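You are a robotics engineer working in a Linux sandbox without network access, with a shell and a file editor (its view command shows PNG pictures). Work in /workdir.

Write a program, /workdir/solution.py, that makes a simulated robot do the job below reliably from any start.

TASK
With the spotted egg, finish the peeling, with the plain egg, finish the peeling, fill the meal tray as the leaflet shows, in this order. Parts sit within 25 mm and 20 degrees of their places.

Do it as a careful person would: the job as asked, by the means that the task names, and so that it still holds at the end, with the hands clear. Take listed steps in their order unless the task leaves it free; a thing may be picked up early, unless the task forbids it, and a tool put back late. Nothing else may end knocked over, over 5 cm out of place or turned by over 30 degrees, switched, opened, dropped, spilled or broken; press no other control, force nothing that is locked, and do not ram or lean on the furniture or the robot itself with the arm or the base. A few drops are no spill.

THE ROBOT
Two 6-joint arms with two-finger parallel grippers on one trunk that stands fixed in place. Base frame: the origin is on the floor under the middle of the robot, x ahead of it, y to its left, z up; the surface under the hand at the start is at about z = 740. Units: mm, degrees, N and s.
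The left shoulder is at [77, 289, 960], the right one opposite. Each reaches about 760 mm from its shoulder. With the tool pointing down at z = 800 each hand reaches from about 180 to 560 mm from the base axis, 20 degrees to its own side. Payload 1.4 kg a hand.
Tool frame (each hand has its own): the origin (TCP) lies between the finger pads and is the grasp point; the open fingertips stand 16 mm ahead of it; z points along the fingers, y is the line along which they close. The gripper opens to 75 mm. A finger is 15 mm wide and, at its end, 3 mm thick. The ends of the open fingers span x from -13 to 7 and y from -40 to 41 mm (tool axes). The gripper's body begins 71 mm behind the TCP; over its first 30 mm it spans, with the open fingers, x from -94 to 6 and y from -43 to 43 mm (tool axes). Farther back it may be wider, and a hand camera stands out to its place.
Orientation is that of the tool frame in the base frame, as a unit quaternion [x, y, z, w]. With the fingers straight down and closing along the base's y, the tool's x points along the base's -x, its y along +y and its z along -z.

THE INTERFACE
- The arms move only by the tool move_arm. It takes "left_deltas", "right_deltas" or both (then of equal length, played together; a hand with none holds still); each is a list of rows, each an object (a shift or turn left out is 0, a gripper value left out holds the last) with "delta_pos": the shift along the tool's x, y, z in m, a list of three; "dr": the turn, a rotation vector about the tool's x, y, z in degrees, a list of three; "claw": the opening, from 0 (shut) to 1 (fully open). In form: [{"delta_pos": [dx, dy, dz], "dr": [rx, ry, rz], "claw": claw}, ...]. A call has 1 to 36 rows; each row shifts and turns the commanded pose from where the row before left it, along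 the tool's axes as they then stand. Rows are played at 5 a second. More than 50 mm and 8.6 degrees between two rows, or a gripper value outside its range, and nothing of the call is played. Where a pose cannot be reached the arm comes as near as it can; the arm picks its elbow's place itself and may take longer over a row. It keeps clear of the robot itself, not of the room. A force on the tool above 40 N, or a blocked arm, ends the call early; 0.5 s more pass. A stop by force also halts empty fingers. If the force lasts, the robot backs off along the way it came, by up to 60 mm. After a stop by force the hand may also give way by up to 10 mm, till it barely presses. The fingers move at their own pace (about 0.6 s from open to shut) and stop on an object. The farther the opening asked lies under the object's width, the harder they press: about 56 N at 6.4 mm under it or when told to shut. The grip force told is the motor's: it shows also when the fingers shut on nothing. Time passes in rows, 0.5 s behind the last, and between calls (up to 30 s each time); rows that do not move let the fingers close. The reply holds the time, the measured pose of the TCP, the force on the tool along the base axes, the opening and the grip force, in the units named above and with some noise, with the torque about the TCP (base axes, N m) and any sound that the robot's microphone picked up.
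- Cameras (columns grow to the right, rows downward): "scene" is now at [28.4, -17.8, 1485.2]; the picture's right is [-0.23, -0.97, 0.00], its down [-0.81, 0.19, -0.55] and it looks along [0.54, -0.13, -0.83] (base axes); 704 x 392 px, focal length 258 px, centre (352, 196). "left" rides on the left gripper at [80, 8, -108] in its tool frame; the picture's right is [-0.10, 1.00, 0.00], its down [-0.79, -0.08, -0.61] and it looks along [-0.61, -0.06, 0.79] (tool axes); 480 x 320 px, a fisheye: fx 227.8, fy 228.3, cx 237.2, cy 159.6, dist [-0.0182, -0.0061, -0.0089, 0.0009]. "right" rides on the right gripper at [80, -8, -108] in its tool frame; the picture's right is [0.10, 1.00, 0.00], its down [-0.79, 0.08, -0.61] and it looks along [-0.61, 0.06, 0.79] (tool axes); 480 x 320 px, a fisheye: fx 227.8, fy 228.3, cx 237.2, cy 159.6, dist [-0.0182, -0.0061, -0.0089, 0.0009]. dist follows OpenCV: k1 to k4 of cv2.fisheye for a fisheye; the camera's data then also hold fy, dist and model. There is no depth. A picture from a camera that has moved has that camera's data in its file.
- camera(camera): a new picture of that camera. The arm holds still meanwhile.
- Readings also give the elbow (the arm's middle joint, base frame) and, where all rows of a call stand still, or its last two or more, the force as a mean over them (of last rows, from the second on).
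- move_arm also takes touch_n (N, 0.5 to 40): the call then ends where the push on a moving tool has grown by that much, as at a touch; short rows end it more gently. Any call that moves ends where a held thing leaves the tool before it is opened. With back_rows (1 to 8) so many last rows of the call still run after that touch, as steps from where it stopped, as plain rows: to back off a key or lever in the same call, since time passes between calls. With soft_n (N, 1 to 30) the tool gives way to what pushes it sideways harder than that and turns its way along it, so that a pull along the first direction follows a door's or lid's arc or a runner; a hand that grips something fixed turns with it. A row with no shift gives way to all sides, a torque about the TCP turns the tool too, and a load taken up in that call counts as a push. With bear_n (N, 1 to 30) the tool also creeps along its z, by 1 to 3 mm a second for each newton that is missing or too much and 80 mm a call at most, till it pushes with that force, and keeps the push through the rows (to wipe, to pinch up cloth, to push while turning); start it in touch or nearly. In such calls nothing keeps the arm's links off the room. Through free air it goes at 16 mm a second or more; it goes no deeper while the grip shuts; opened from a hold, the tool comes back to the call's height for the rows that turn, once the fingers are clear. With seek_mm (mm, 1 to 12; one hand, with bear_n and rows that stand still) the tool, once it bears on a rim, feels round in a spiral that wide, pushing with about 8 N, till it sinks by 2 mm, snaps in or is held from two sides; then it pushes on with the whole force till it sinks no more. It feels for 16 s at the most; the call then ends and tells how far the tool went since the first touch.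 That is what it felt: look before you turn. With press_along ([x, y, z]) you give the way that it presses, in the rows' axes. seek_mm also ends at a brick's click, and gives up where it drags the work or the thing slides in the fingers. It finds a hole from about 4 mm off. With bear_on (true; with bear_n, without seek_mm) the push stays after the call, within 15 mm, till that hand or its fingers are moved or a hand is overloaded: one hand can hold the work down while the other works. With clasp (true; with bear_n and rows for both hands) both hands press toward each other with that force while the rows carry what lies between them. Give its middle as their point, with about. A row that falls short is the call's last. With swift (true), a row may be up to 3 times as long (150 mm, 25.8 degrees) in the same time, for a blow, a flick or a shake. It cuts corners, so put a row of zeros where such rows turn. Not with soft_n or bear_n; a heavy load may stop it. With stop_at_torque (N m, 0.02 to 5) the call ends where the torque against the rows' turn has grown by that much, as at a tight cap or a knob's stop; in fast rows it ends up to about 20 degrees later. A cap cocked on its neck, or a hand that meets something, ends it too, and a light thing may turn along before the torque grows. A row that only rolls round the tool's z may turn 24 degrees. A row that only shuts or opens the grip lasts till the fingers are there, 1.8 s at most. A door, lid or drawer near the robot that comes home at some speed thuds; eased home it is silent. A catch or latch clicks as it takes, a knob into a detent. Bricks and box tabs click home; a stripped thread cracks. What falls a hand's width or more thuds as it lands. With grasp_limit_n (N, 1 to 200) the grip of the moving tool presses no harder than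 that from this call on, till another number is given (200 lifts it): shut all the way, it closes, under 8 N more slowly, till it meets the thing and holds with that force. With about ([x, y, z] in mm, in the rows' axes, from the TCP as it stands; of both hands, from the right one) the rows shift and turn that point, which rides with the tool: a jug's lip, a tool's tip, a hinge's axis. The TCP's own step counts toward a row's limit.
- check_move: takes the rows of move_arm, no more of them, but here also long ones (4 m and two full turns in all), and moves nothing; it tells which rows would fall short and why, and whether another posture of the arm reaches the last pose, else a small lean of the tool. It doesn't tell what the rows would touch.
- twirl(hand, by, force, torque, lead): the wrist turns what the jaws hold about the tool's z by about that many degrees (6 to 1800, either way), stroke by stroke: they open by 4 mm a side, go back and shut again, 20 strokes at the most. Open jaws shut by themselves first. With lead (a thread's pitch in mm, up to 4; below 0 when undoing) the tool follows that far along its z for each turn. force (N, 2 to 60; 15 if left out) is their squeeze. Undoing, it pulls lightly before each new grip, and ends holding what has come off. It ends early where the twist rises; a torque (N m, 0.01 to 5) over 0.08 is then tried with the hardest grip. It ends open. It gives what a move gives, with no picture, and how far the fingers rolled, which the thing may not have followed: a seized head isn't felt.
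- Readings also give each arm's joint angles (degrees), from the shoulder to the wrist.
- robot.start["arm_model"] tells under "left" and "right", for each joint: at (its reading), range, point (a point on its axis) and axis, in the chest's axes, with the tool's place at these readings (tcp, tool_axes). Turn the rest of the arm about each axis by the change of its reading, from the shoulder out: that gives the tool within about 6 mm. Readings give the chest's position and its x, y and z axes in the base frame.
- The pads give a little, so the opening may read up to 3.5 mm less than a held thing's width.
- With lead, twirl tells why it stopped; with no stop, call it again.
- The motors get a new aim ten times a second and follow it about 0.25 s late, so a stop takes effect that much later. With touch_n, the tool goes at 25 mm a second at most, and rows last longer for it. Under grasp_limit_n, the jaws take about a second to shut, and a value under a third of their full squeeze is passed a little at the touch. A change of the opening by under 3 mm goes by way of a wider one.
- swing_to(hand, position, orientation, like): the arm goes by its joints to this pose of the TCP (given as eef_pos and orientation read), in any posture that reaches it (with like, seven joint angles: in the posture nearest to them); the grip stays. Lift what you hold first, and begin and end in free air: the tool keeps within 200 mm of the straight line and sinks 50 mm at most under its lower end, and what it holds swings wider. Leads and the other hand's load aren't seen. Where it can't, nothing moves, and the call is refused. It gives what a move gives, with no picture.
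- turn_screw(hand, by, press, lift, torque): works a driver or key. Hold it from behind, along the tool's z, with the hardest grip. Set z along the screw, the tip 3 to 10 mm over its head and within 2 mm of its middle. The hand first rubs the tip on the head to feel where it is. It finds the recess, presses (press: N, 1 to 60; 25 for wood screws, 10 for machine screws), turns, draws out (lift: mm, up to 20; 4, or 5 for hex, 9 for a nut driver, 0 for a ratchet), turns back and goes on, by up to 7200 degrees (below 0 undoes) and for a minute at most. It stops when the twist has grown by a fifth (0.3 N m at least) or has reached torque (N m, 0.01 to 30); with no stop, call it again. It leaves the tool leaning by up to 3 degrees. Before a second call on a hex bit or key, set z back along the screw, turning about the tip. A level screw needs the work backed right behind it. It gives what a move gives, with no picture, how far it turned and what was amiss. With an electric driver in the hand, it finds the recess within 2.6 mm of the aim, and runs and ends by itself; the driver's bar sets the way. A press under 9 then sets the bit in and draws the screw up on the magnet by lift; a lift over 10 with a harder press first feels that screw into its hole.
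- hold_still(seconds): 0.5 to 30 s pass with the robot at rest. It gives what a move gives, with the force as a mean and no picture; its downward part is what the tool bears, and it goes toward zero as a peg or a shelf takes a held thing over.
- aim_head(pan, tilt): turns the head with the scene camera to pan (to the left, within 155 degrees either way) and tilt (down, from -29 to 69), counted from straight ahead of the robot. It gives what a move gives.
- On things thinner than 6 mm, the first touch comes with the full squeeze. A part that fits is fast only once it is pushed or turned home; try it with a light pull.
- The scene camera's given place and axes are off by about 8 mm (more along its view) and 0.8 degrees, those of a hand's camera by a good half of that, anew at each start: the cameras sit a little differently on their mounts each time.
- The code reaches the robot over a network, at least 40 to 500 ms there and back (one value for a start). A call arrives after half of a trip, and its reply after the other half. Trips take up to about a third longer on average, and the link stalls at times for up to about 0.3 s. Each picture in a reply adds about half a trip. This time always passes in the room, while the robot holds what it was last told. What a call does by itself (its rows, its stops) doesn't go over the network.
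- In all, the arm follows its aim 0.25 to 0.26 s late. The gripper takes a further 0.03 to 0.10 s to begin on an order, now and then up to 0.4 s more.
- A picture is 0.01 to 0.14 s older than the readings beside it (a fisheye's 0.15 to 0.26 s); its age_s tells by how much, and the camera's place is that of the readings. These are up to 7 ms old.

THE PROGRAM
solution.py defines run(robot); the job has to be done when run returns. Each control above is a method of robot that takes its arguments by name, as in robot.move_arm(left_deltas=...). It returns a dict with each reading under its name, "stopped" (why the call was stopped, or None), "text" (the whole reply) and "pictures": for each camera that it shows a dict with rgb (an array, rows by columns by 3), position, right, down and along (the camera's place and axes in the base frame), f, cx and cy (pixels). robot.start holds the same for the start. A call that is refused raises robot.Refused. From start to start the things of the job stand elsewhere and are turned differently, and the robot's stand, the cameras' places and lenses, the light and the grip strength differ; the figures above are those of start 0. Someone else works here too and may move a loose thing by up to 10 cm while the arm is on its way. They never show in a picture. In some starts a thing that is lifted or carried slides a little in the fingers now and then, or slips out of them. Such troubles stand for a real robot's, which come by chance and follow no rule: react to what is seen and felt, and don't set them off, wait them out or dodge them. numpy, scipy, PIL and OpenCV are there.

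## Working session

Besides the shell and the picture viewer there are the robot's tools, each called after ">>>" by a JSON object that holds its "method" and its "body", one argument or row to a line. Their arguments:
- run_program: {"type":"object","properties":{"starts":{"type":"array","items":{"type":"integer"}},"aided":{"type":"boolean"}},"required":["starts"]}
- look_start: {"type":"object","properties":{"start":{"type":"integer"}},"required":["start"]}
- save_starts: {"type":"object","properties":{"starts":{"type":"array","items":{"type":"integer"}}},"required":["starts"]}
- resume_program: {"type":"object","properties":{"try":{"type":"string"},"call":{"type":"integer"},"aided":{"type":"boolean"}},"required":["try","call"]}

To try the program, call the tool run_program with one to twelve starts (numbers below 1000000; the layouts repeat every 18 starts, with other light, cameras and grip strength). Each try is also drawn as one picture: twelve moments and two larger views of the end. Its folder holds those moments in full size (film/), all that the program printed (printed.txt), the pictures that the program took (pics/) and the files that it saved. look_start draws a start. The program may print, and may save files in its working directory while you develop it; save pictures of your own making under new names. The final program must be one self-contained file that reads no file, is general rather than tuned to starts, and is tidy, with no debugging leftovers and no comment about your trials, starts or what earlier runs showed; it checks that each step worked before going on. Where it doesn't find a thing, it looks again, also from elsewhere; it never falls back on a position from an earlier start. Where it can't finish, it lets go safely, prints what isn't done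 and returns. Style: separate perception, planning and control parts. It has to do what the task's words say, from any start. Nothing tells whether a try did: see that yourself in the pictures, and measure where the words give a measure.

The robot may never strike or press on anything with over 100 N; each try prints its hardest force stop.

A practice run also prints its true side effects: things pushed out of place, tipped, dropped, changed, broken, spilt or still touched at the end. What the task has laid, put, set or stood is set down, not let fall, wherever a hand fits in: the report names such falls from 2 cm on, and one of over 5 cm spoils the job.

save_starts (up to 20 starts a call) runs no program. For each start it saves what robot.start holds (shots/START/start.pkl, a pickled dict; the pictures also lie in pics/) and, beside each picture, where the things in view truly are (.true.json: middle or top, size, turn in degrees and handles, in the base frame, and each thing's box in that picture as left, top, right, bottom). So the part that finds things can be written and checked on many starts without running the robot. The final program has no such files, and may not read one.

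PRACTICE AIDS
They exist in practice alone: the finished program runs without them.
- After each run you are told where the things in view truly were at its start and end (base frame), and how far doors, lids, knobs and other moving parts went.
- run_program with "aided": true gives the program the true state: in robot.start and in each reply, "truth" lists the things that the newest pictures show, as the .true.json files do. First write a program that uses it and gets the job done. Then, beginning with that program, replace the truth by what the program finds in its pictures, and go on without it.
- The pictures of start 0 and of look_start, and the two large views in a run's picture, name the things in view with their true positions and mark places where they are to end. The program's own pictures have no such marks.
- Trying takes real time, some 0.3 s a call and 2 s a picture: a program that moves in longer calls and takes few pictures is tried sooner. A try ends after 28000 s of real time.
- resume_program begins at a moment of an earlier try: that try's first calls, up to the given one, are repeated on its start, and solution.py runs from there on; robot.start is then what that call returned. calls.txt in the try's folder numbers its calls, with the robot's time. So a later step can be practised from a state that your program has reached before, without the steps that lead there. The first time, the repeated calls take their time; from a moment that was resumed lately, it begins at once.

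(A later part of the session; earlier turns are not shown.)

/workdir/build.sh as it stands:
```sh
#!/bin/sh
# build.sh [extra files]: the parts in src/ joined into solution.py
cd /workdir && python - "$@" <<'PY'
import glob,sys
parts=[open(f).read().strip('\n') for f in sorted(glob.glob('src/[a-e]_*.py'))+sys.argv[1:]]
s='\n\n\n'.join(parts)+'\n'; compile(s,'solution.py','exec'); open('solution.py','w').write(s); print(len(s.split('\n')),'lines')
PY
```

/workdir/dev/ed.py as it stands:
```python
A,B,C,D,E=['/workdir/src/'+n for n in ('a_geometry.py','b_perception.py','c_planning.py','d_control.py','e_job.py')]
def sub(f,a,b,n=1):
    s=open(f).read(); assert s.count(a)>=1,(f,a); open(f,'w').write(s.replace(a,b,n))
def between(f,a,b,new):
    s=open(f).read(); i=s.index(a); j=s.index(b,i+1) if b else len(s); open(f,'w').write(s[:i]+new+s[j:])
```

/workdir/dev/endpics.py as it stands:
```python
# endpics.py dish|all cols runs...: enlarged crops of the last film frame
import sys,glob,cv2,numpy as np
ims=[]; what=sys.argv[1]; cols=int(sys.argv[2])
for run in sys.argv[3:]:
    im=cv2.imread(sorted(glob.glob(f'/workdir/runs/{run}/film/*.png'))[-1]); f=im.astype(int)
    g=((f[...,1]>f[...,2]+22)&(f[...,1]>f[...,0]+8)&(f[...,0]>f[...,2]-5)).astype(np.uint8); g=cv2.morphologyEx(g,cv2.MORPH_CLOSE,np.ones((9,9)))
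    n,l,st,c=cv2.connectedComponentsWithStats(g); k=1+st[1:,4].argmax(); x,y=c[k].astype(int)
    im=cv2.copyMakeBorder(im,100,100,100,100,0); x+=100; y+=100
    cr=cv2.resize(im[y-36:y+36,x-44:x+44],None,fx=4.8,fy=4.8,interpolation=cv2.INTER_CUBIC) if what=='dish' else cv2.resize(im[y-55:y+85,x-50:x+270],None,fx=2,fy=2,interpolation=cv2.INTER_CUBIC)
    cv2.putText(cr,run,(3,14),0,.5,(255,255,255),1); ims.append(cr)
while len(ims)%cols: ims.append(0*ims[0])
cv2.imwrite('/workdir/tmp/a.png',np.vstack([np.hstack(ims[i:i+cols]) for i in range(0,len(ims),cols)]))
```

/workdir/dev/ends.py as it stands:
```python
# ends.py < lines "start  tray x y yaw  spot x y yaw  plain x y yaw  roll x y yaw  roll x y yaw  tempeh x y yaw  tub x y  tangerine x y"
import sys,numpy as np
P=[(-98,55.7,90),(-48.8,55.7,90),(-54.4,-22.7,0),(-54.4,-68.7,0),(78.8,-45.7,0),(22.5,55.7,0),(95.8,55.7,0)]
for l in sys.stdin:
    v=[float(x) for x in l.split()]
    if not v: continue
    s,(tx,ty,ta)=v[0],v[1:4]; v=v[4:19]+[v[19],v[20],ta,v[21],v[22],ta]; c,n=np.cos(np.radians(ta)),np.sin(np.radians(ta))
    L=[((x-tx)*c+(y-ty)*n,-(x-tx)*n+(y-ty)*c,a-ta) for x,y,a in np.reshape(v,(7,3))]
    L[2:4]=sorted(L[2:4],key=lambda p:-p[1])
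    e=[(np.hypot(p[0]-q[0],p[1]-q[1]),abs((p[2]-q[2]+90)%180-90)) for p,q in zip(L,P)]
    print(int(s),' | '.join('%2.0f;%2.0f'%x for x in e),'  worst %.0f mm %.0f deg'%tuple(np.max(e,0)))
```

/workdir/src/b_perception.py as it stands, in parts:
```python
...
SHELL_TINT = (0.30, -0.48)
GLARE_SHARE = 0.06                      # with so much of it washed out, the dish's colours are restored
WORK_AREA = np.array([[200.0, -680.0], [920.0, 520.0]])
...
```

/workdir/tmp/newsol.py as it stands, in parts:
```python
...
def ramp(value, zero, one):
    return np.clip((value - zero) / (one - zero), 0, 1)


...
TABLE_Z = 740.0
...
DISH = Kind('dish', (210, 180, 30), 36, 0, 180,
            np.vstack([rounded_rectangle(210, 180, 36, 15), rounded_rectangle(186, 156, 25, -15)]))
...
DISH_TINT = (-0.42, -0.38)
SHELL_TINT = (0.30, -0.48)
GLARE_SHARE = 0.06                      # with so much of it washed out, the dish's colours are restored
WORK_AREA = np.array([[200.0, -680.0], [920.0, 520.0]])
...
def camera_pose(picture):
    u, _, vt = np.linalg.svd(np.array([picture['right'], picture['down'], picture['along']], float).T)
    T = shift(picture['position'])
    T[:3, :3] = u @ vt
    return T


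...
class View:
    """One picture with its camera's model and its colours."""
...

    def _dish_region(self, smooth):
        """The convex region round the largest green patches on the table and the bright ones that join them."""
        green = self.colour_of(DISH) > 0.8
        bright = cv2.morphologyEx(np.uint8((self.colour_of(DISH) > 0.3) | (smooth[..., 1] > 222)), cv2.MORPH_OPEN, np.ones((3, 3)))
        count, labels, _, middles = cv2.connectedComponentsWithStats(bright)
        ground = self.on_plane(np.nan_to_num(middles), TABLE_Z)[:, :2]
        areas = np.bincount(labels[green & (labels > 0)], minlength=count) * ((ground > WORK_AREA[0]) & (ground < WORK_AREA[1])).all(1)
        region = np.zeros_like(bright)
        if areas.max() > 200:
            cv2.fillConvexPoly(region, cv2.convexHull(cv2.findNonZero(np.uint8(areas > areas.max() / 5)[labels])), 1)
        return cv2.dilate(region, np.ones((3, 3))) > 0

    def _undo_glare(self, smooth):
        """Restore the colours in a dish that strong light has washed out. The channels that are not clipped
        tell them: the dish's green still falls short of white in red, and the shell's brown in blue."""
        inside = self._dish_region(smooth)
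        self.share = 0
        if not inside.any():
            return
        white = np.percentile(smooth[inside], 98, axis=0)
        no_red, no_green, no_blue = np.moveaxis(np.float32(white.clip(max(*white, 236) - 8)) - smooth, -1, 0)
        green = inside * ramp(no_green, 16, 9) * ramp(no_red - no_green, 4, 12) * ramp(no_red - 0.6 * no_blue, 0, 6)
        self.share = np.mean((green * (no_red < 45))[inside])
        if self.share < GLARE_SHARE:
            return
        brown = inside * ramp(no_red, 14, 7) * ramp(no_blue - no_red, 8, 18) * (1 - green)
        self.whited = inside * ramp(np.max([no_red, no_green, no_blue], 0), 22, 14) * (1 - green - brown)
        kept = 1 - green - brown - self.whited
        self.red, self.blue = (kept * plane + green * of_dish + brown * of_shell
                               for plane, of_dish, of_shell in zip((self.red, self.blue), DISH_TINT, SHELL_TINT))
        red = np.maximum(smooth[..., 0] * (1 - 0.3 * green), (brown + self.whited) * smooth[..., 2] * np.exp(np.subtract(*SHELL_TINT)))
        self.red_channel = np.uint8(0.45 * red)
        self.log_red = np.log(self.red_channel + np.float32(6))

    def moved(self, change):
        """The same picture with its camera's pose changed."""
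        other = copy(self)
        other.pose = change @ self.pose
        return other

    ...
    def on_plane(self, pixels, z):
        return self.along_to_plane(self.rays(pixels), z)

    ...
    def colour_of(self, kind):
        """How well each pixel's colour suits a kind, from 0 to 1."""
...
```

View /workdir/tmp/a.png

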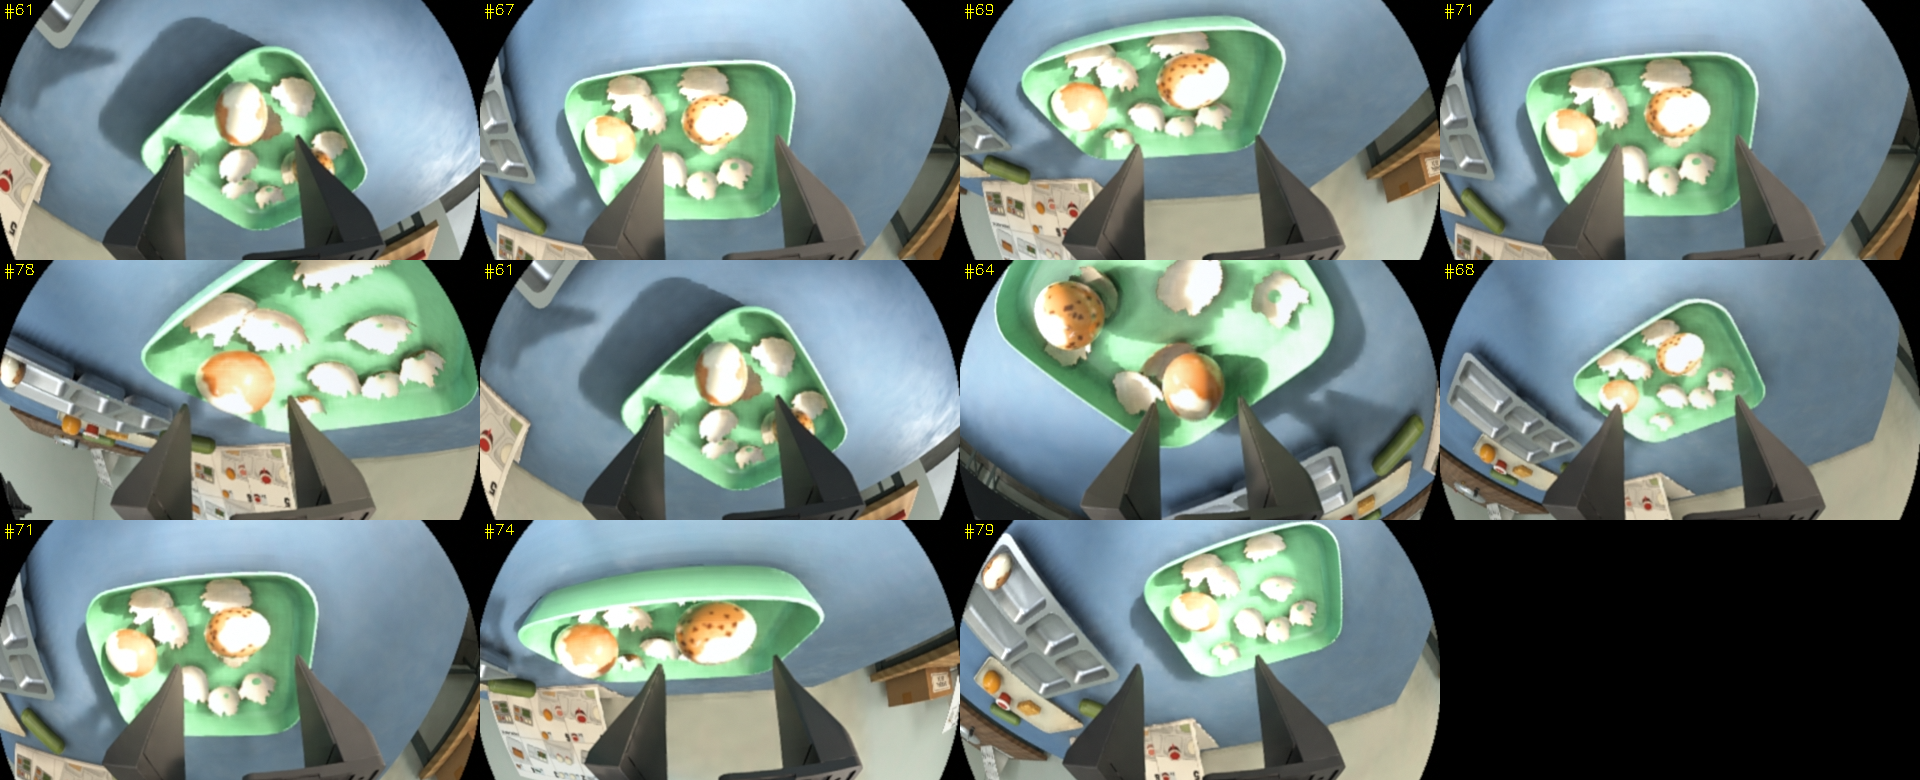

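View /workdir/runs/071_start307/film.png

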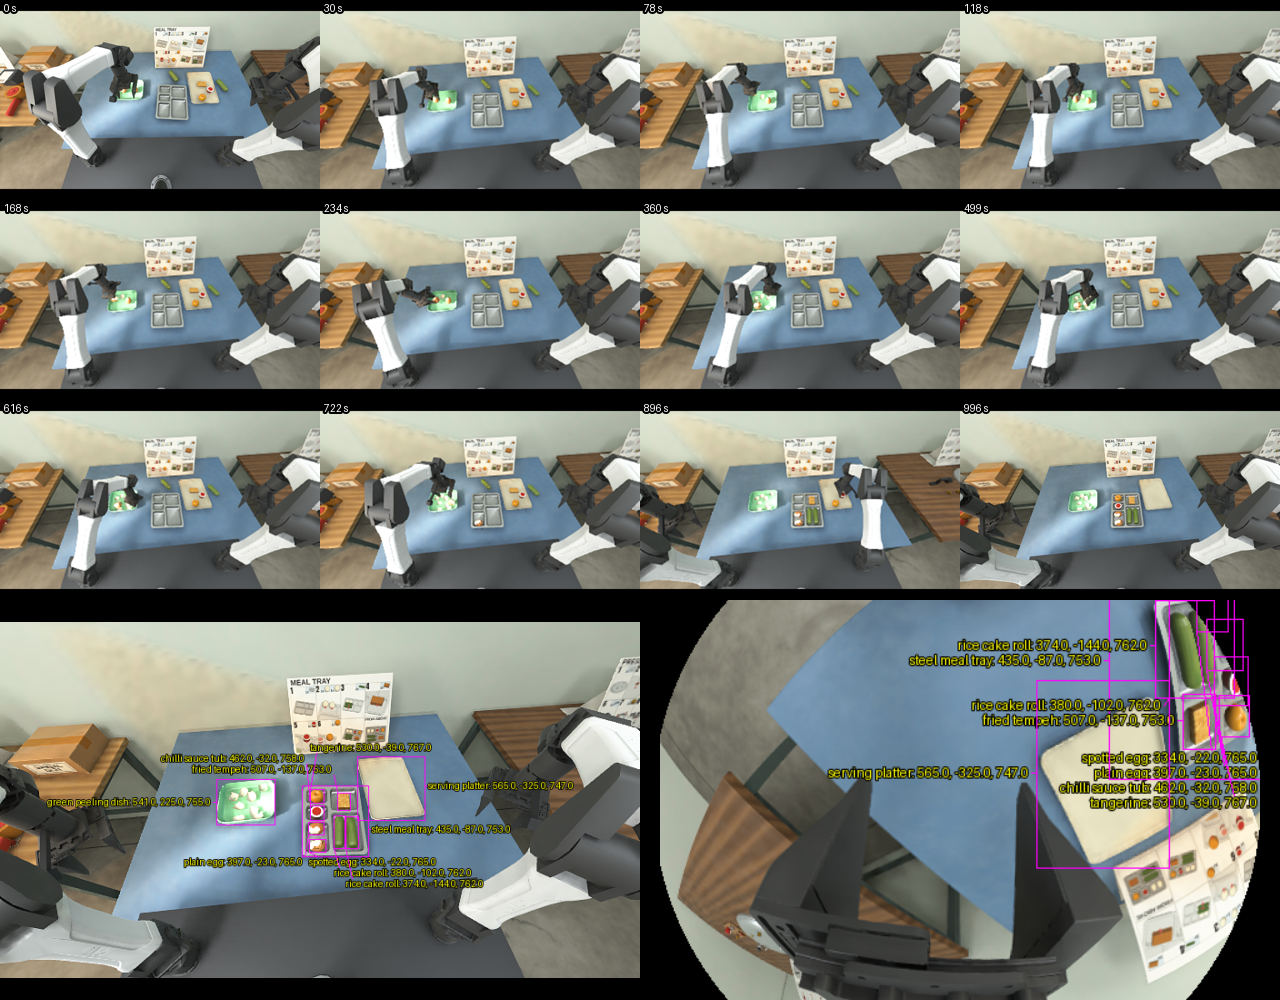

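```bash
cd /workdir && timeout 20 python - <<'EOF'
import sys,cv2,numpy as np,pickle
sys.path.insert(0,'/workdir/tmp'); import newsol as S
L=pickle.load(open('/workdir/runs/071_start307/looks.pkl','rb'))
def sh(l):
    p=dict(l['picture'],rgb=cv2.imdecode(l['jpg'],1)[...,::-1].copy()); return S.View(p,S.camera_pose(p)).share
print({i:round(float(sh(L[i])),3) for i in (61,64,67,68,69,71,74,78,79)})
EOF
python - <<'EOF'
import sys; sys.path.insert(0,'dev')
from ed import *
between(B,'    def _dish_region(self','    def moved(self','''    def _dish_region(self, smooth):
        """The convex region round the largest green patches on the table and the bright ones that join them."""
        green, square = self.colour_of(DISH), np.ones((3, 3))
        patches = cv2.morphologyEx(np.uint8((green > 0.3) | (smooth[..., 1] > 222)), cv2.MORPH_OPEN, square)
        count, labels, _, middles = cv2.connectedComponentsWithStats(patches)
        ground = self.on_plane(np.nan_to_num(middles), TABLE_Z)[:, :2]
        on_table = ((ground > WORK_AREA[0]) & (ground < WORK_AREA[1])).all(1)
        areas = np.bincount(labels[(green > 0.8) & (labels > 0)], minlength=count) * on_table
        region = np.zeros_like(patches)
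        if areas.max() > 200:
            cv2.fillConvexPoly(region, cv2.convexHull(cv2.findNonZero(np.uint8(areas > areas.max() / 5)[labels])), 1)
        return cv2.dilate(region, square) > 0

    def _undo_glare(self, smooth):
        """Restore the colours in a dish that strong light has washed out. The channels that are not clipped
        tell them: the dish's green still falls short of white in red, and the shell's brown in blue."""
        inside = self._dish_region(smooth)
        if not inside.any():
            return
        white = np.percentile(smooth[inside], 98, axis=0)
        red_gap, green_gap, blue_gap = np.moveaxis(np.float32(white.clip(max(*white, 236) - 8)) - smooth, -1, 0)
        green = inside * ramp(green_gap, 16, 9) * ramp(red_gap - green_gap, 4, 12) * ramp(red_gap - 0.6 * blue_gap, 0, 6)
        if np.mean((green * (red_gap < 45))[inside]) < GLARE_SHARE:
            return
        brown = inside * ramp(red_gap, 14, 7) * ramp(blue_gap - red_gap, 8, 18) * (1 - green)
        self.whited = inside * ramp(np.max([red_gap, green_gap, blue_gap], 0), 22, 14) * (1 - green - brown)
        kept = 1 - green - brown - self.whited
        self.red, self.blue = (kept * plane + green * of_dish + brown * of_shell
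                               for plane, of_dish, of_shell in zip((self.red, self.blue), DISH_TINT, SHELL_TINT))
        shell_red = (brown + self.whited) * smooth[..., 2] * np.exp(np.subtract(*SHELL_TINT))
        self.red_channel = np.uint8(0.45 * np.maximum(smooth[..., 0] * (1 - 0.3 * green), shell_red))
        self.log_red = np.log(self.red_channel + np.float32(6))

''')
sub(B,'# with so much of it washed out, the dish\'s colours are restored','# the share of the dish that must be washed out to count as glare')
EOF
./build.sh; cp solution.py tmp/newsol.py; cp solution.py tmp/solution_072.py; awk 'length>130' solution.py | wc -l; grep -c "self.share" solution.py
timeout 25 python - <<'EOF'
import sys,glob,json,cv2,numpy as np
sys.path.insert(0,'/workdir/tmp'); import newsol as N, solution_069 as O
def load(f):
    j=json.load(open(f[:-3]+'json')); j['rgb']=cv2.imread(f)[...,::-1].copy(); return j
same=0; fs=sorted(glob.glob('runs/069_*/pics/*.png'))[::12]
for p in map(load,fs):
    a,b=N.View(p,N.camera_pose(p)),O.View(p,O.camera_pose(p))
    same+=all(np.array_equal(getattr(a,k),getattr(b,k)) for k in ('red','blue','log_red','seen')) and np.array_equal(a.colour_of(N.DISH),b.colour_of(O.DISH))
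print(same,len(fs))
for c in (0,255):
    p['rgb'][:]=c; N.View(p,N.camera_pose(p))
p=load('runs/070_start307/pics/032_left.png'); print(N.View(p,N.camera_pose(p)).whited.sum())
EOF
```

```text
{61: 0.048, 64: 0.096, 67: 0.044, 68: 0.064, 69: 0.045, 71: 0.038, 74: 0.046, 78: 0.052, 79: 0.099}
2830 lines
0
0
45 45
2806.0432
```

```bash
cd /workdir && sed -i 's/^GLARE_SHARE = 0.06 /GLARE_SHARE = 0.03 /' src/b_perception.py && ./build.sh && cp solution.py tmp/solution_072.py && cp solution.py tmp/newsol.py && grep -n "GLARE_SHARE\|_TINT =" solution.py
```

```text
2830 lines
406:TABLE_TINT = np.array([-0.20, 0.21])    # log(red / green), log(blue / green) where steel is neutral
407:DISH_TINT = (-0.42, -0.38)
408:SHELL_TINT = (0.30, -0.48)
409:GLARE_SHARE = 0.03                      # the share of the dish that must be washed out to count as glare
486:        if np.mean((green * (red_gap < 45))[inside]) < GLARE_SHARE:
```

>>> {"method": "run_program", "body": {
  "starts": [308,309,310,311,312,313]
}}

```text
start 308: the program ran to its end; ended at 867 s after 506 calls; force stops 0; side effects: none; picture: runs/072_start308/film.png
truly, at the start (base frame, mm): spotted egg middle [540.0, 320.0, 765.0], turned -16.0 degrees; plain egg middle [535.0, 238.0, 765.0], turned 9.0 degrees; steel meal tray middle [553.0, -19.0, 753.0], turned 176.0 degrees; rice cake roll middle [648.0, -252.0, 762.0], turned 73.0 degrees; rice cake roll middle [499.0, -442.0, 758.0], turned 176.0 degrees; fried tempeh middle [357.0, -196.0, 749.0], turned 144.0 degrees; chilli sauce tub middle [749.0, -306.0, 754.0], turned 28.0 degrees; tangerine middle [457.0, -255.0, 767.0], turned -90.0 degrees; green peeling dish middle [540.0, 280.0, 755.0], turned -90.0 degrees;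 serving platter middle [565.0, -275.0, 747.0], turned -90.0 degrees
truly, at the end (base frame, mm): spotted egg middle [653.0, -85.0, 766.0], turned -91.0 degrees; plain egg middle [597.0, -81.0, 766.0], turned -90.0 degrees; steel meal tray middle [554.0, -21.0, 753.0], turned 175.0 degrees; rice cake roll middle [604.0, 49.0, 762.0], turned -2.0 degrees; rice cake roll middle [605.0, -1.0, 762.0], turned 175.0 degrees; fried tempeh middle [471.0, 28.0, 753.0], turned 177.0 degrees; chilli sauce tub middle [532.0, -77.0, 758.0], turned 24.0 degrees; tangerine middle [452.0, -70.0, 767.0], turned -49.0 degrees; green peeling dish middle [540.0, 280.0, 755.0], turned -90.0 degrees; serving platter middle [565.0, -275.0, 747.0], turned -90.0 degrees
Both eggs are peeled and the tray is filled.

start 309: the program ran to its end; ended at 706 s after 448 calls; force stops 0; side effects: none; picture: runs/072_start309/film.png
truly, at the start (base frame, mm): spotted egg middle [540.0, 320.0, 765.0], turned -16.0 degrees; plain egg middle [535.0, 238.0, 765.0], turned 9.0 degrees; steel meal tray middle [446.0, -9.0, 753.0], turned -171.0 degrees; rice cake roll middle [674.0, -292.0, 762.0], turned -92.0 degrees; rice cake roll middle [574.0, -303.0, 762.0], turned -102.0 degrees; fried tempeh middle [366.0, -244.0, 749.0], turned 131.0 degrees; chilli sauce tub middle [499.0, -360.0, 758.0], turned -86.0 degrees; tangerine middle [461.0, -266.0, 767.0], turned -92.0 degrees; green peeling dish middle [540.0, 280.0, 755.0], turned -90.0 degrees; serving platter middle [569.0, -289.0, 747.0], turned -92.0 degrees
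truly, at the end (base frame, mm): spotted egg middle [553.0, -49.0, 765.0], turned -76.0 degrees; plain egg middle [502.0, -56.0, 766.0], turned -84.0 degrees; steel meal tray middle [446.0, -9.0, 753.0], turned -171.0 degrees; rice cake roll middle [484.0, 64.0, 762.0], turned 9.0 degrees; rice cake roll middle [495.0, 26.0, 762.0], turned -170.0 degrees; fried tempeh middle [357.0, 24.0, 753.0], turned -170.0 degrees; chilli sauce tub middle [432.0, -66.0, 758.0], turned -1.0 degrees; tangerine middle [355.0, -81.0, 767.0], turned -52.0 degrees; green peeling dish middle [541.0, 280.0, 755.0], turned -90.0 degrees; serving platter middle [569.0, -289.0, 747.0], turned -92.0 degrees
Both eggs are peeled and the tray is filled.

start 310: the program ran to its end; ended at 708 s after 451 calls; force stops 0; side effects: none; picture: runs/072_start310/film.png
truly, at the start (base frame, mm): spotted egg middle [540.0, 320.0, 765.0], turned -16.0 degrees; plain egg middle [535.0, 238.0, 765.0], turned 9.0 degrees; steel meal tray middle [570.0, -22.0, 753.0], turned 7.0 degrees; rice cake roll middle [670.0, -275.0, 762.0], turned -90.0 degrees; rice cake roll middle [344.0, -167.0, 758.0], turned 56.0 degrees; fried tempeh middle [530.0, -235.0, 753.0], turned -85.0 degrees; chilli sauce tub middle [585.0, -407.0, 754.0], turned 100.0 degrees; tangerine middle [457.0, -255.0, 767.0], turned -90.0 degrees; green peeling dish middle [540.0, 280.0, 755.0], turned -90.0 degrees; serving platter middle [565.0, -275.0, 747.0], turned -90.0 degrees
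truly, at the end (base frame, mm): spotted egg middle [464.0, 19.0, 765.0], turned 99.0 degrees; plain egg middle [517.0, 30.0, 765.0], turned 98.0 degrees; steel meal tray middle [570.0, -21.0, 753.0], turned 7.0 degrees; rice cake roll middle [525.0, -91.0, 762.0], turned -173.0 degrees; rice cake roll middle [517.0, -48.0, 762.0], turned 7.0 degrees; fried tempeh middle [651.0, -57.0, 753.0], turned -173.0 degrees; chilli sauce tub middle [582.0, 36.0, 758.0], turned -162.0 degrees; tangerine middle [657.0, 50.0, 767.0], turned -84.0 degrees; green peeling dish middle [541.0, 280.0, 755.0], turned -90.0 degrees; serving platter middle [565.0, -275.0, 747.0], turned -90.0 degrees
Both eggs are peeled and the tray is filled.

start 311: the program ran to its end; ended at 736 s after 492 calls; force stops 0; side effects: none; picture: runs/072_start311/film.png
truly, at the start (base frame, mm): spotted egg middle [540.0, 320.0, 765.0], turned -16.0 degrees; plain egg middle [535.0, 238.0, 765.0], turned 9.0 degrees; steel meal tray middle [398.0, 7.0, 753.0], turned -82.0 degrees; rice cake roll middle [670.0, -275.0, 762.0], turned -90.0 degrees; rice cake roll middle [602.0, -275.0, 762.0], turned -90.0 degrees; fried tempeh middle [377.0, -289.0, 749.0], turned -62.0 degrees; chilli sauce tub middle [512.0, -445.0, 754.0], turned 12.0 degrees; tangerine middle [457.0, -255.0, 767.0], turned -90.0 degrees; green peeling dish middle [540.0, 280.0, 755.0], turned -90.0 degrees; serving platter middle [565.0, -275.0, 747.0], turned -90.0 degrees
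truly, at the end (base frame, mm): spotted egg middle [441.0, 118.0, 765.0], turned 16.0 degrees; plain egg middle [445.0, 70.0, 765.0], turned -3.0 degrees; steel meal tray middle [400.0, 8.0, 753.0], turned -82.0 degrees; rice cake roll middle [328.0, 55.0, 762.0], turned -83.0 degrees; rice cake roll middle [371.0, 62.0, 762.0], turned -79.0 degrees; fried tempeh middle [365.0, -79.0, 753.0], turned 99.0 degrees; chilli sauce tub middle [459.0, -5.0, 758.0], turned 81.0 degrees; tangerine middle [468.0, -82.0, 767.0], turned 37.0 degrees; green peeling dish middle [535.0, 277.0, 755.0], turned -89.0 degrees; serving platter middle [587.0, -275.0, 747.0], turned -90.0 degrees
Both eggs are peeled and the tray is filled.

start 312: the program ran to its end; ended at 773 s after 499 calls; force stops 0; side effects: none; picture: runs/072_start312/film.png
truly, at the start (base frame, mm): spotted egg middle [540.0, 370.0, 765.0], turned -16.0 degrees; plain egg middle [535.0, 288.0, 765.0], turned 9.0 degrees; steel meal tray middle [546.0, 57.0, 753.0], turned 16.0 degrees; rice cake roll middle [697.0, -243.0, 762.0], turned 86.0 degrees; rice cake roll middle [323.0, -267.0, 758.0], turned 111.0 degrees; fried tempeh middle [541.0, -186.0, 753.0], turned -86.0 degrees; chilli sauce tub middle [585.0, -304.0, 758.0], turned 37.0 degrees; tangerine middle [467.0, -205.0, 767.0], turned -91.0 degrees; green peeling dish middle [540.0, 330.0, 755.0], turned -90.0 degrees; serving platter middle [575.0, -227.0, 747.0], turned -91.0 degrees
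truly, at the end (base frame, mm): spotted egg middle [441.0, 80.0, 765.0], turned 111.0 degrees; plain egg middle [484.0, 98.0, 765.0], turned 106.0 degrees; steel meal tray middle [543.0, 56.0, 753.0], turned 16.0 degrees; rice cake roll middle [508.0, -25.0, 762.0], turned 16.0 degrees; rice cake roll middle [498.0, 20.0, 762.0], turned -166.0 degrees; fried tempeh middle [633.0, 38.0, 753.0], turned -167.0 degrees; chilli sauce tub middle [545.0, 117.0, 758.0], turned 143.0 degrees; tangerine middle [624.0, 144.0, 767.0], turned -59.0 degrees; green peeling dish middle [540.0, 329.0, 755.0], turned -90.0 degrees
Setback: the left arm stopped: stopped in row 9 (left hand): the held thing left the tool; the commanded pose is now the measured one
Setback: the spotted egg is not where it was expected
Setback: the tub is not where it was expected
Both eggs are peeled and the tray is filled.

start 313: the program ran to its end; ended at 905 s after 517 calls; force stops 0; side effects: none; picture: runs/072_start313/film.png
truly, at the start (base frame, mm): spotted egg middle [540.0, 270.0, 765.0], turned -16.0 degrees; plain egg middle [535.0, 188.0, 765.0], turned 9.0 degrees; steel meal tray middle [410.0, -65.0, 753.0], turned 175.0 degrees; rice cake roll middle [676.0, -34.0, 758.0], turned -66.0 degrees; rice cake roll middle [310.0, -277.0, 758.0], turned 102.0 degrees; fried tempeh middle [535.0, -330.0, 753.0], turned 98.0 degrees; chilli sauce tub middle [649.0, -165.0, 754.0], turned 160.0 degrees; tangerine middle [457.0, -305.0, 767.0], turned -90.0 degrees; green peeling dish middle [540.0, 230.0, 755.0], turned -90.0 degrees; serving platter middle [565.0, -325.0, 747.0], turned -90.0 degrees
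truly, at the end (base frame, mm): spotted egg middle [509.0, -131.0, 765.0], turned -96.0 degrees; plain egg middle [447.0, -126.0, 765.0], turned -90.0 degrees; steel meal tray middle [410.0, -65.0, 753.0], turned 175.0 degrees; rice cake roll middle [468.0, -3.0, 762.0], turned -4.0 degrees; rice cake roll middle [465.0, -48.0, 762.0], turned -3.0 degrees; fried tempeh middle [333.0, -12.0, 753.0], turned -5.0 degrees; chilli sauce tub middle [383.0, -118.0, 758.0], turned 139.0 degrees; tangerine middle [307.0, -112.0, 767.0], turned -80.0 degrees; serving platter middle [565.0, -325.0, 747.0], turned -90.0 degrees; green peeling dish middle [534.0, 232.0, 755.0], turned -89.0 degrees
Both eggs are peeled and the tray is filled.
```

```bash
cd /workdir; python dev/ends.py <<EOF
308 554 -21 175 653 -85 -91 597 -81 -90 604 49 -2 605 -1 175 471 28 177 532 -77 452 -70
309 446 -9 -171 553 -49 -76 502 -56 -84 484 64 9 495 26 -170 357 24 -170 432 -66 355 -81
310 570 -21 7 464 19 99 517 30 98 525 -91 -173 517 -48 7 651 -57 -173 582 36 657 50
311 400 8 -82 441 118 16 445 70 -3 328 55 -83 371 62 -79 365 -79 99 459 -5 468 -82
312 543 56 16 441 80 111 484 98 106 508 -25 16 498 20 -166 633 38 -167 545 117 624 144
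313 410 -65 175 509 -131 -96 447 -126 -90 468 -3 -4 465 -48 -3 333 -12 -5 383 -118 307 -112
EOF
timeout 30 python dev/endpics.py dish 3 072_start308 072_start309 072_start310 072_start311 072_start312 072_start313; cmp solution.py tmp/solution_072.py
```

```text
308  6; 4 |  1; 5 |  6; 0 | 12; 3 |  9; 2 |  6; 0 |  3; 0   worst 12 mm 5 deg
309  2; 5 |  1; 3 |  4; 1 |  6; 0 |  4; 1 |  2; 0 |  5; 0   worst 6 mm 5 deg
310  4; 2 |  3; 1 |  3; 0 |  5; 0 |  3; 0 |  4; 0 |  4; 0   worst 5 mm 2 deg
311  5; 8 |  7;11 |  3; 3 |  4; 1 |  3; 1 |  2; 0 |  3; 0   worst 7 mm 11 deg
312  8; 5 |  4; 0 |  1; 2 |  2; 0 |  5; 3 |  4; 0 |  9; 0   worst 9 mm 5 deg
313  7; 1 |  7; 5 |  1; 2 |  3; 1 |  3; 0 |  1; 0 |  3; 0   worst 7 mm 5 deg
```

View /workdir/tmp/a.png

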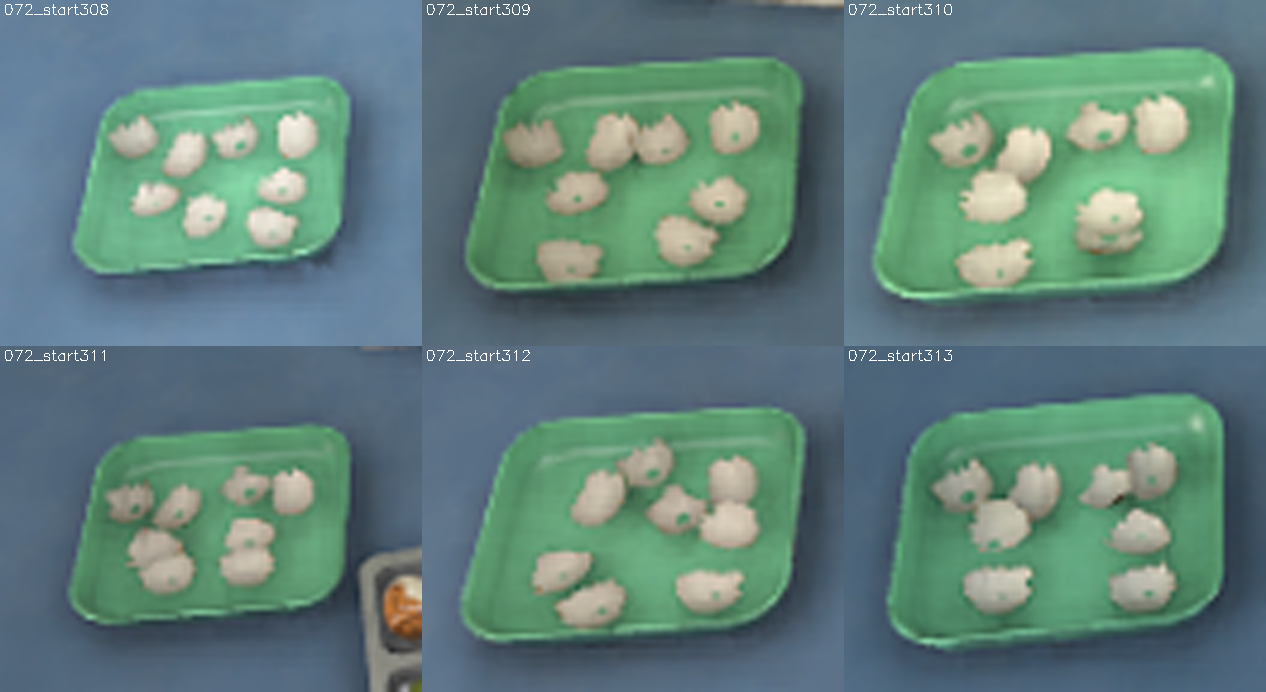

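>>> {"method": "run_program", "body": {
  "starts": [314,315,316,317]
}}

```text
start 314: the program ran to its end; ended at 1380 s after 749 calls; force stops 0; side effects: none; picture: runs/073_start314/film.png
truly, at the start (base frame, mm): spotted egg middle [540.0, 320.0, 765.0], turned -16.0 degrees; plain egg middle [535.0, 238.0, 765.0], turned 9.0 degrees; steel meal tray middle [547.0, 1.0, 753.0], turned -19.0 degrees; rice cake roll middle [797.0, -292.0, 758.0], turned 115.0 degrees; rice cake roll middle [602.0, -275.0, 762.0], turned -90.0 degrees; fried tempeh middle [278.0, -195.0, 749.0], turned 143.0 degrees; chilli sauce tub middle [485.0, -324.0, 758.0], turned -93.0 degrees; tangerine middle [457.0, -255.0, 767.0], turned -90.0 degrees; green peeling dish middle [540.0, 280.0, 755.0], turned -90.0 degrees; serving platter middle [565.0, -275.0, 747.0], turned -90.0 degrees
truly, at the end (base frame, mm): spotted egg middle [471.0, 84.0, 765.0], turned 71.0 degrees; plain egg middle [510.0, 64.0, 765.0], turned 75.0 degrees; steel meal tray middle [547.0, 1.0, 753.0], turned -19.0 degrees; rice cake roll middle [473.0, -41.0, 762.0], turned 161.0 degrees; rice cake roll middle [491.0, 1.0, 762.0], turned -22.0 degrees; fried tempeh middle [606.0, -69.0, 753.0], turned 162.0 degrees; chilli sauce tub middle [583.0, 48.0, 758.0], turned -110.0 degrees; tangerine middle [651.0, 31.0, 767.0], turned -82.0 degrees; green peeling dish middle [550.0, 280.0, 755.0], turned -88.0 degrees; serving platter middle [565.0, -275.0, 747.0], turned -90.0 degrees
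Setback: a piece of shell came along with the spotted egg
Setback: the hand did not come to rest over the spotted egg
Setback: the hand did not come to rest over the spotted egg
Setback: a piece of shell came along with the plain egg
Setback: a piece of shell came along with the plain egg
Both eggs are peeled and the tray is filled.

start 315: the program ran to its end; ended at 850 s after 451 calls; force stops 0; side effects: none; picture: runs/073_start315/film.png
truly, at the start (base frame, mm): spotted egg middle [540.0, 320.0, 765.0], turned -16.0 degrees; plain egg middle [535.0, 238.0, 765.0], turned 9.0 degrees; steel meal tray middle [406.0, 12.0, 753.0], turned 179.0 degrees; rice cake roll middle [557.0, -357.0, 758.0], turned -174.0 degrees; rice cake roll middle [678.0, -281.0, 762.0], turned 38.0 degrees; fried tempeh middle [362.0, -246.0, 749.0], turned 88.0 degrees; chilli sauce tub middle [674.0, -45.0, 754.0], turned 69.0 degrees; tangerine middle [468.0, -225.0, 767.0], turned -85.0 degrees; green peeling dish middle [540.0, 280.0, 755.0], turned -90.0 degrees; serving platter middle [578.0, -235.0, 747.0], turned -85.0 degrees
truly, at the end (base frame, mm): spotted egg middle [508.0, -46.0, 766.0], turned -93.0 degrees; plain egg middle [453.0, -43.0, 765.0], turned -89.0 degrees; steel meal tray middle [407.0, 14.0, 753.0], turned 179.0 degrees; rice cake roll middle [462.0, 33.0, 762.0], turned 179.0 degrees; rice cake roll middle [464.0, 84.0, 762.0], turned -1.0 degrees; fried tempeh middle [327.0, 60.0, 753.0], turned -180.0 degrees; chilli sauce tub middle [380.0, -40.0, 758.0], turned 39.0 degrees; tangerine middle [304.0, -43.0, 767.0], turned -101.0 degrees; green peeling dish middle [536.0, 280.0, 755.0], turned -89.0 degrees
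Setback: the first roll has moved
Both eggs are peeled and the tray is filled.

start 316: the program ran to its end; ended at 732 s after 477 calls; force stops 0; side effects: none; picture: runs/073_start316/film.png
truly, at the start (base frame, mm): spotted egg middle [540.0, 270.0, 765.0], turned -16.0 degrees; plain egg middle [535.0, 188.0, 765.0], turned 9.0 degrees; steel meal tray middle [427.0, -65.0, 753.0], turned -100.0 degrees; rice cake roll middle [616.0, -362.0, 762.0], turned -93.0 degrees; rice cake roll middle [502.0, -343.0, 762.0], turned -144.0 degrees; fried tempeh middle [640.0, -85.0, 749.0], turned -62.0 degrees; chilli sauce tub middle [388.0, -402.0, 758.0], turned 120.0 degrees; tangerine middle [404.0, -329.0, 767.0], turned -93.0 degrees; serving platter middle [511.0, -356.0, 747.0], turned -93.0 degrees; green peeling dish middle [540.0, 230.0, 755.0], turned -90.0 degrees
truly, at the end (base frame, mm): spotted egg middle [501.0, 23.0, 765.0], turned -7.0 degrees; plain egg middle [492.0, -29.0, 766.0], turned -17.0 degrees; steel meal tray middle [426.0, -65.0, 753.0], turned -100.0 degrees; rice cake roll middle [367.0, 3.0, 762.0], turned -99.0 degrees; rice cake roll middle [411.0, -6.0, 762.0], turned -99.0 degrees; fried tempeh middle [367.0, -135.0, 753.0], turned -99.0 degrees; chilli sauce tub middle [479.0, -96.0, 758.0], turned -157.0 degrees; tangerine middle [463.0, -171.0, 767.0], turned 16.0 degrees; serving platter middle [511.0, -356.0, 747.0], turned -93.0 degrees; green peeling dish middle [543.0, 226.0, 755.0], turned -90.0 degrees
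Both eggs are peeled and the tray is filled.

start 317: the program ran to its end; ended at 714 s after 484 calls; force stops 0; side effects: none; picture: runs/073_start317/film.png
truly, at the start (base frame, mm): spotted egg middle [540.0, 320.0, 765.0], turned -16.0 degrees; plain egg middle [535.0, 238.0, 765.0], turned 9.0 degrees; steel meal tray middle [540.0, -20.0, 753.0], turned 4.0 degrees; rice cake roll middle [682.0, -276.0, 762.0], turned -89.0 degrees; rice cake roll middle [614.0, -277.0, 762.0], turned -89.0 degrees; fried tempeh middle [333.0, -311.0, 749.0], turned 131.0 degrees; chilli sauce tub middle [330.0, -139.0, 754.0], turned -66.0 degrees; tangerine middle [469.0, -258.0, 767.0], turned -89.0 degrees; green peeling dish middle [540.0, 280.0, 755.0], turned -90.0 degrees; serving platter middle [577.0, -277.0, 747.0], turned -89.0 degrees
truly, at the end (base frame, mm): spotted egg middle [431.0, 26.0, 765.0], turned 94.0 degrees; plain egg middle [494.0, 33.0, 765.0], turned 90.0 degrees; steel meal tray middle [540.0, -20.0, 753.0], turned 4.0 degrees; rice cake roll middle [489.0, -86.0, 762.0], turned 4.0 degrees; rice cake roll middle [489.0, -43.0, 762.0], turned 2.0 degrees; fried tempeh middle [621.0, -57.0, 753.0], turned -176.0 degrees; chilli sauce tub middle [557.0, 38.0, 758.0], turned 40.0 degrees; tangerine middle [633.0, 45.0, 767.0], turned -71.0 degrees; green peeling dish middle [539.0, 281.0, 755.0], turned -90.0 degrees
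Both eggs are peeled and the tray is filled.
```

```bash
cd /workdir; python dev/ends.py <<EOF
314 547 1 -19 471 84 71 510 64 75 473 -41 161 491 1 -22 606 -69 162 583 48 651 31
315 407 14 179 508 -46 -93 453 -43 -89 462 33 179 464 84 -1 327 60 -180 380 -40 304 -43
316 426 -65 -100 501 23 -7 492 -29 -17 367 3 -99 411 -6 -99 367 -135 -99 479 -96 463 -171
317 540 -20 4 431 26 94 494 33 90 489 -86 4 489 -43 2 621 -57 -176 557 38 633 45
EOF
timeout 20 python dev/endpics.py dish 3 073_start314 073_start315 073_start316 073_start317 071_start307 072_start310; cmp solution.py runs/073_start317/solution.py && echo same; grep -cE "imwrite|pickle|truth|_log\(" solution.py
```

```text
314  2; 0 | 11; 4 |  5; 3 |  5; 0 |  1; 1 |  4; 0 | 10; 0   worst 11 mm 4 deg
315  5; 2 |  2; 2 |  3; 0 |  3; 0 |  2; 1 |  4; 0 |  7; 0   worst 7 mm 2 deg
316  3; 3 |  4; 7 |  3; 1 |  3; 1 |  0; 1 |  2; 0 |  2; 0   worst 4 mm 7 deg
317  8; 0 |  7; 4 |  4; 2 |  7; 0 |  3; 0 |  2; 0 |  3; 0   worst 8 mm 4 deg
same
0
```

View /workdir/tmp/a.png

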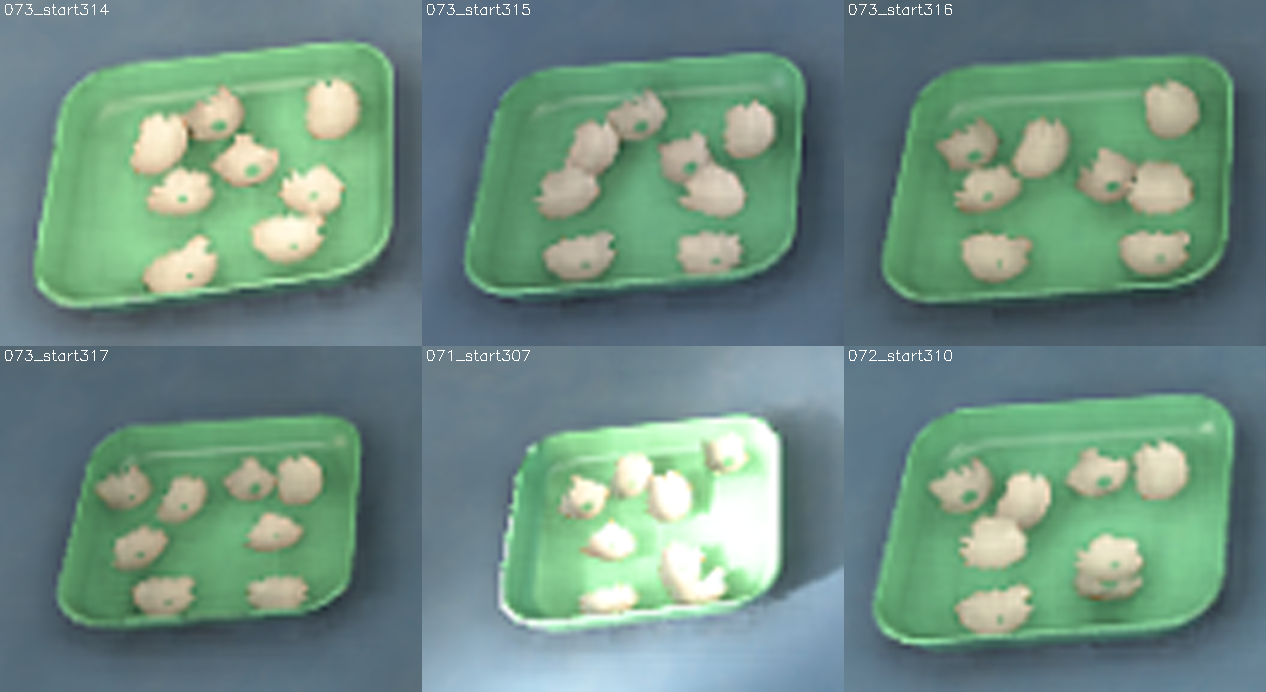

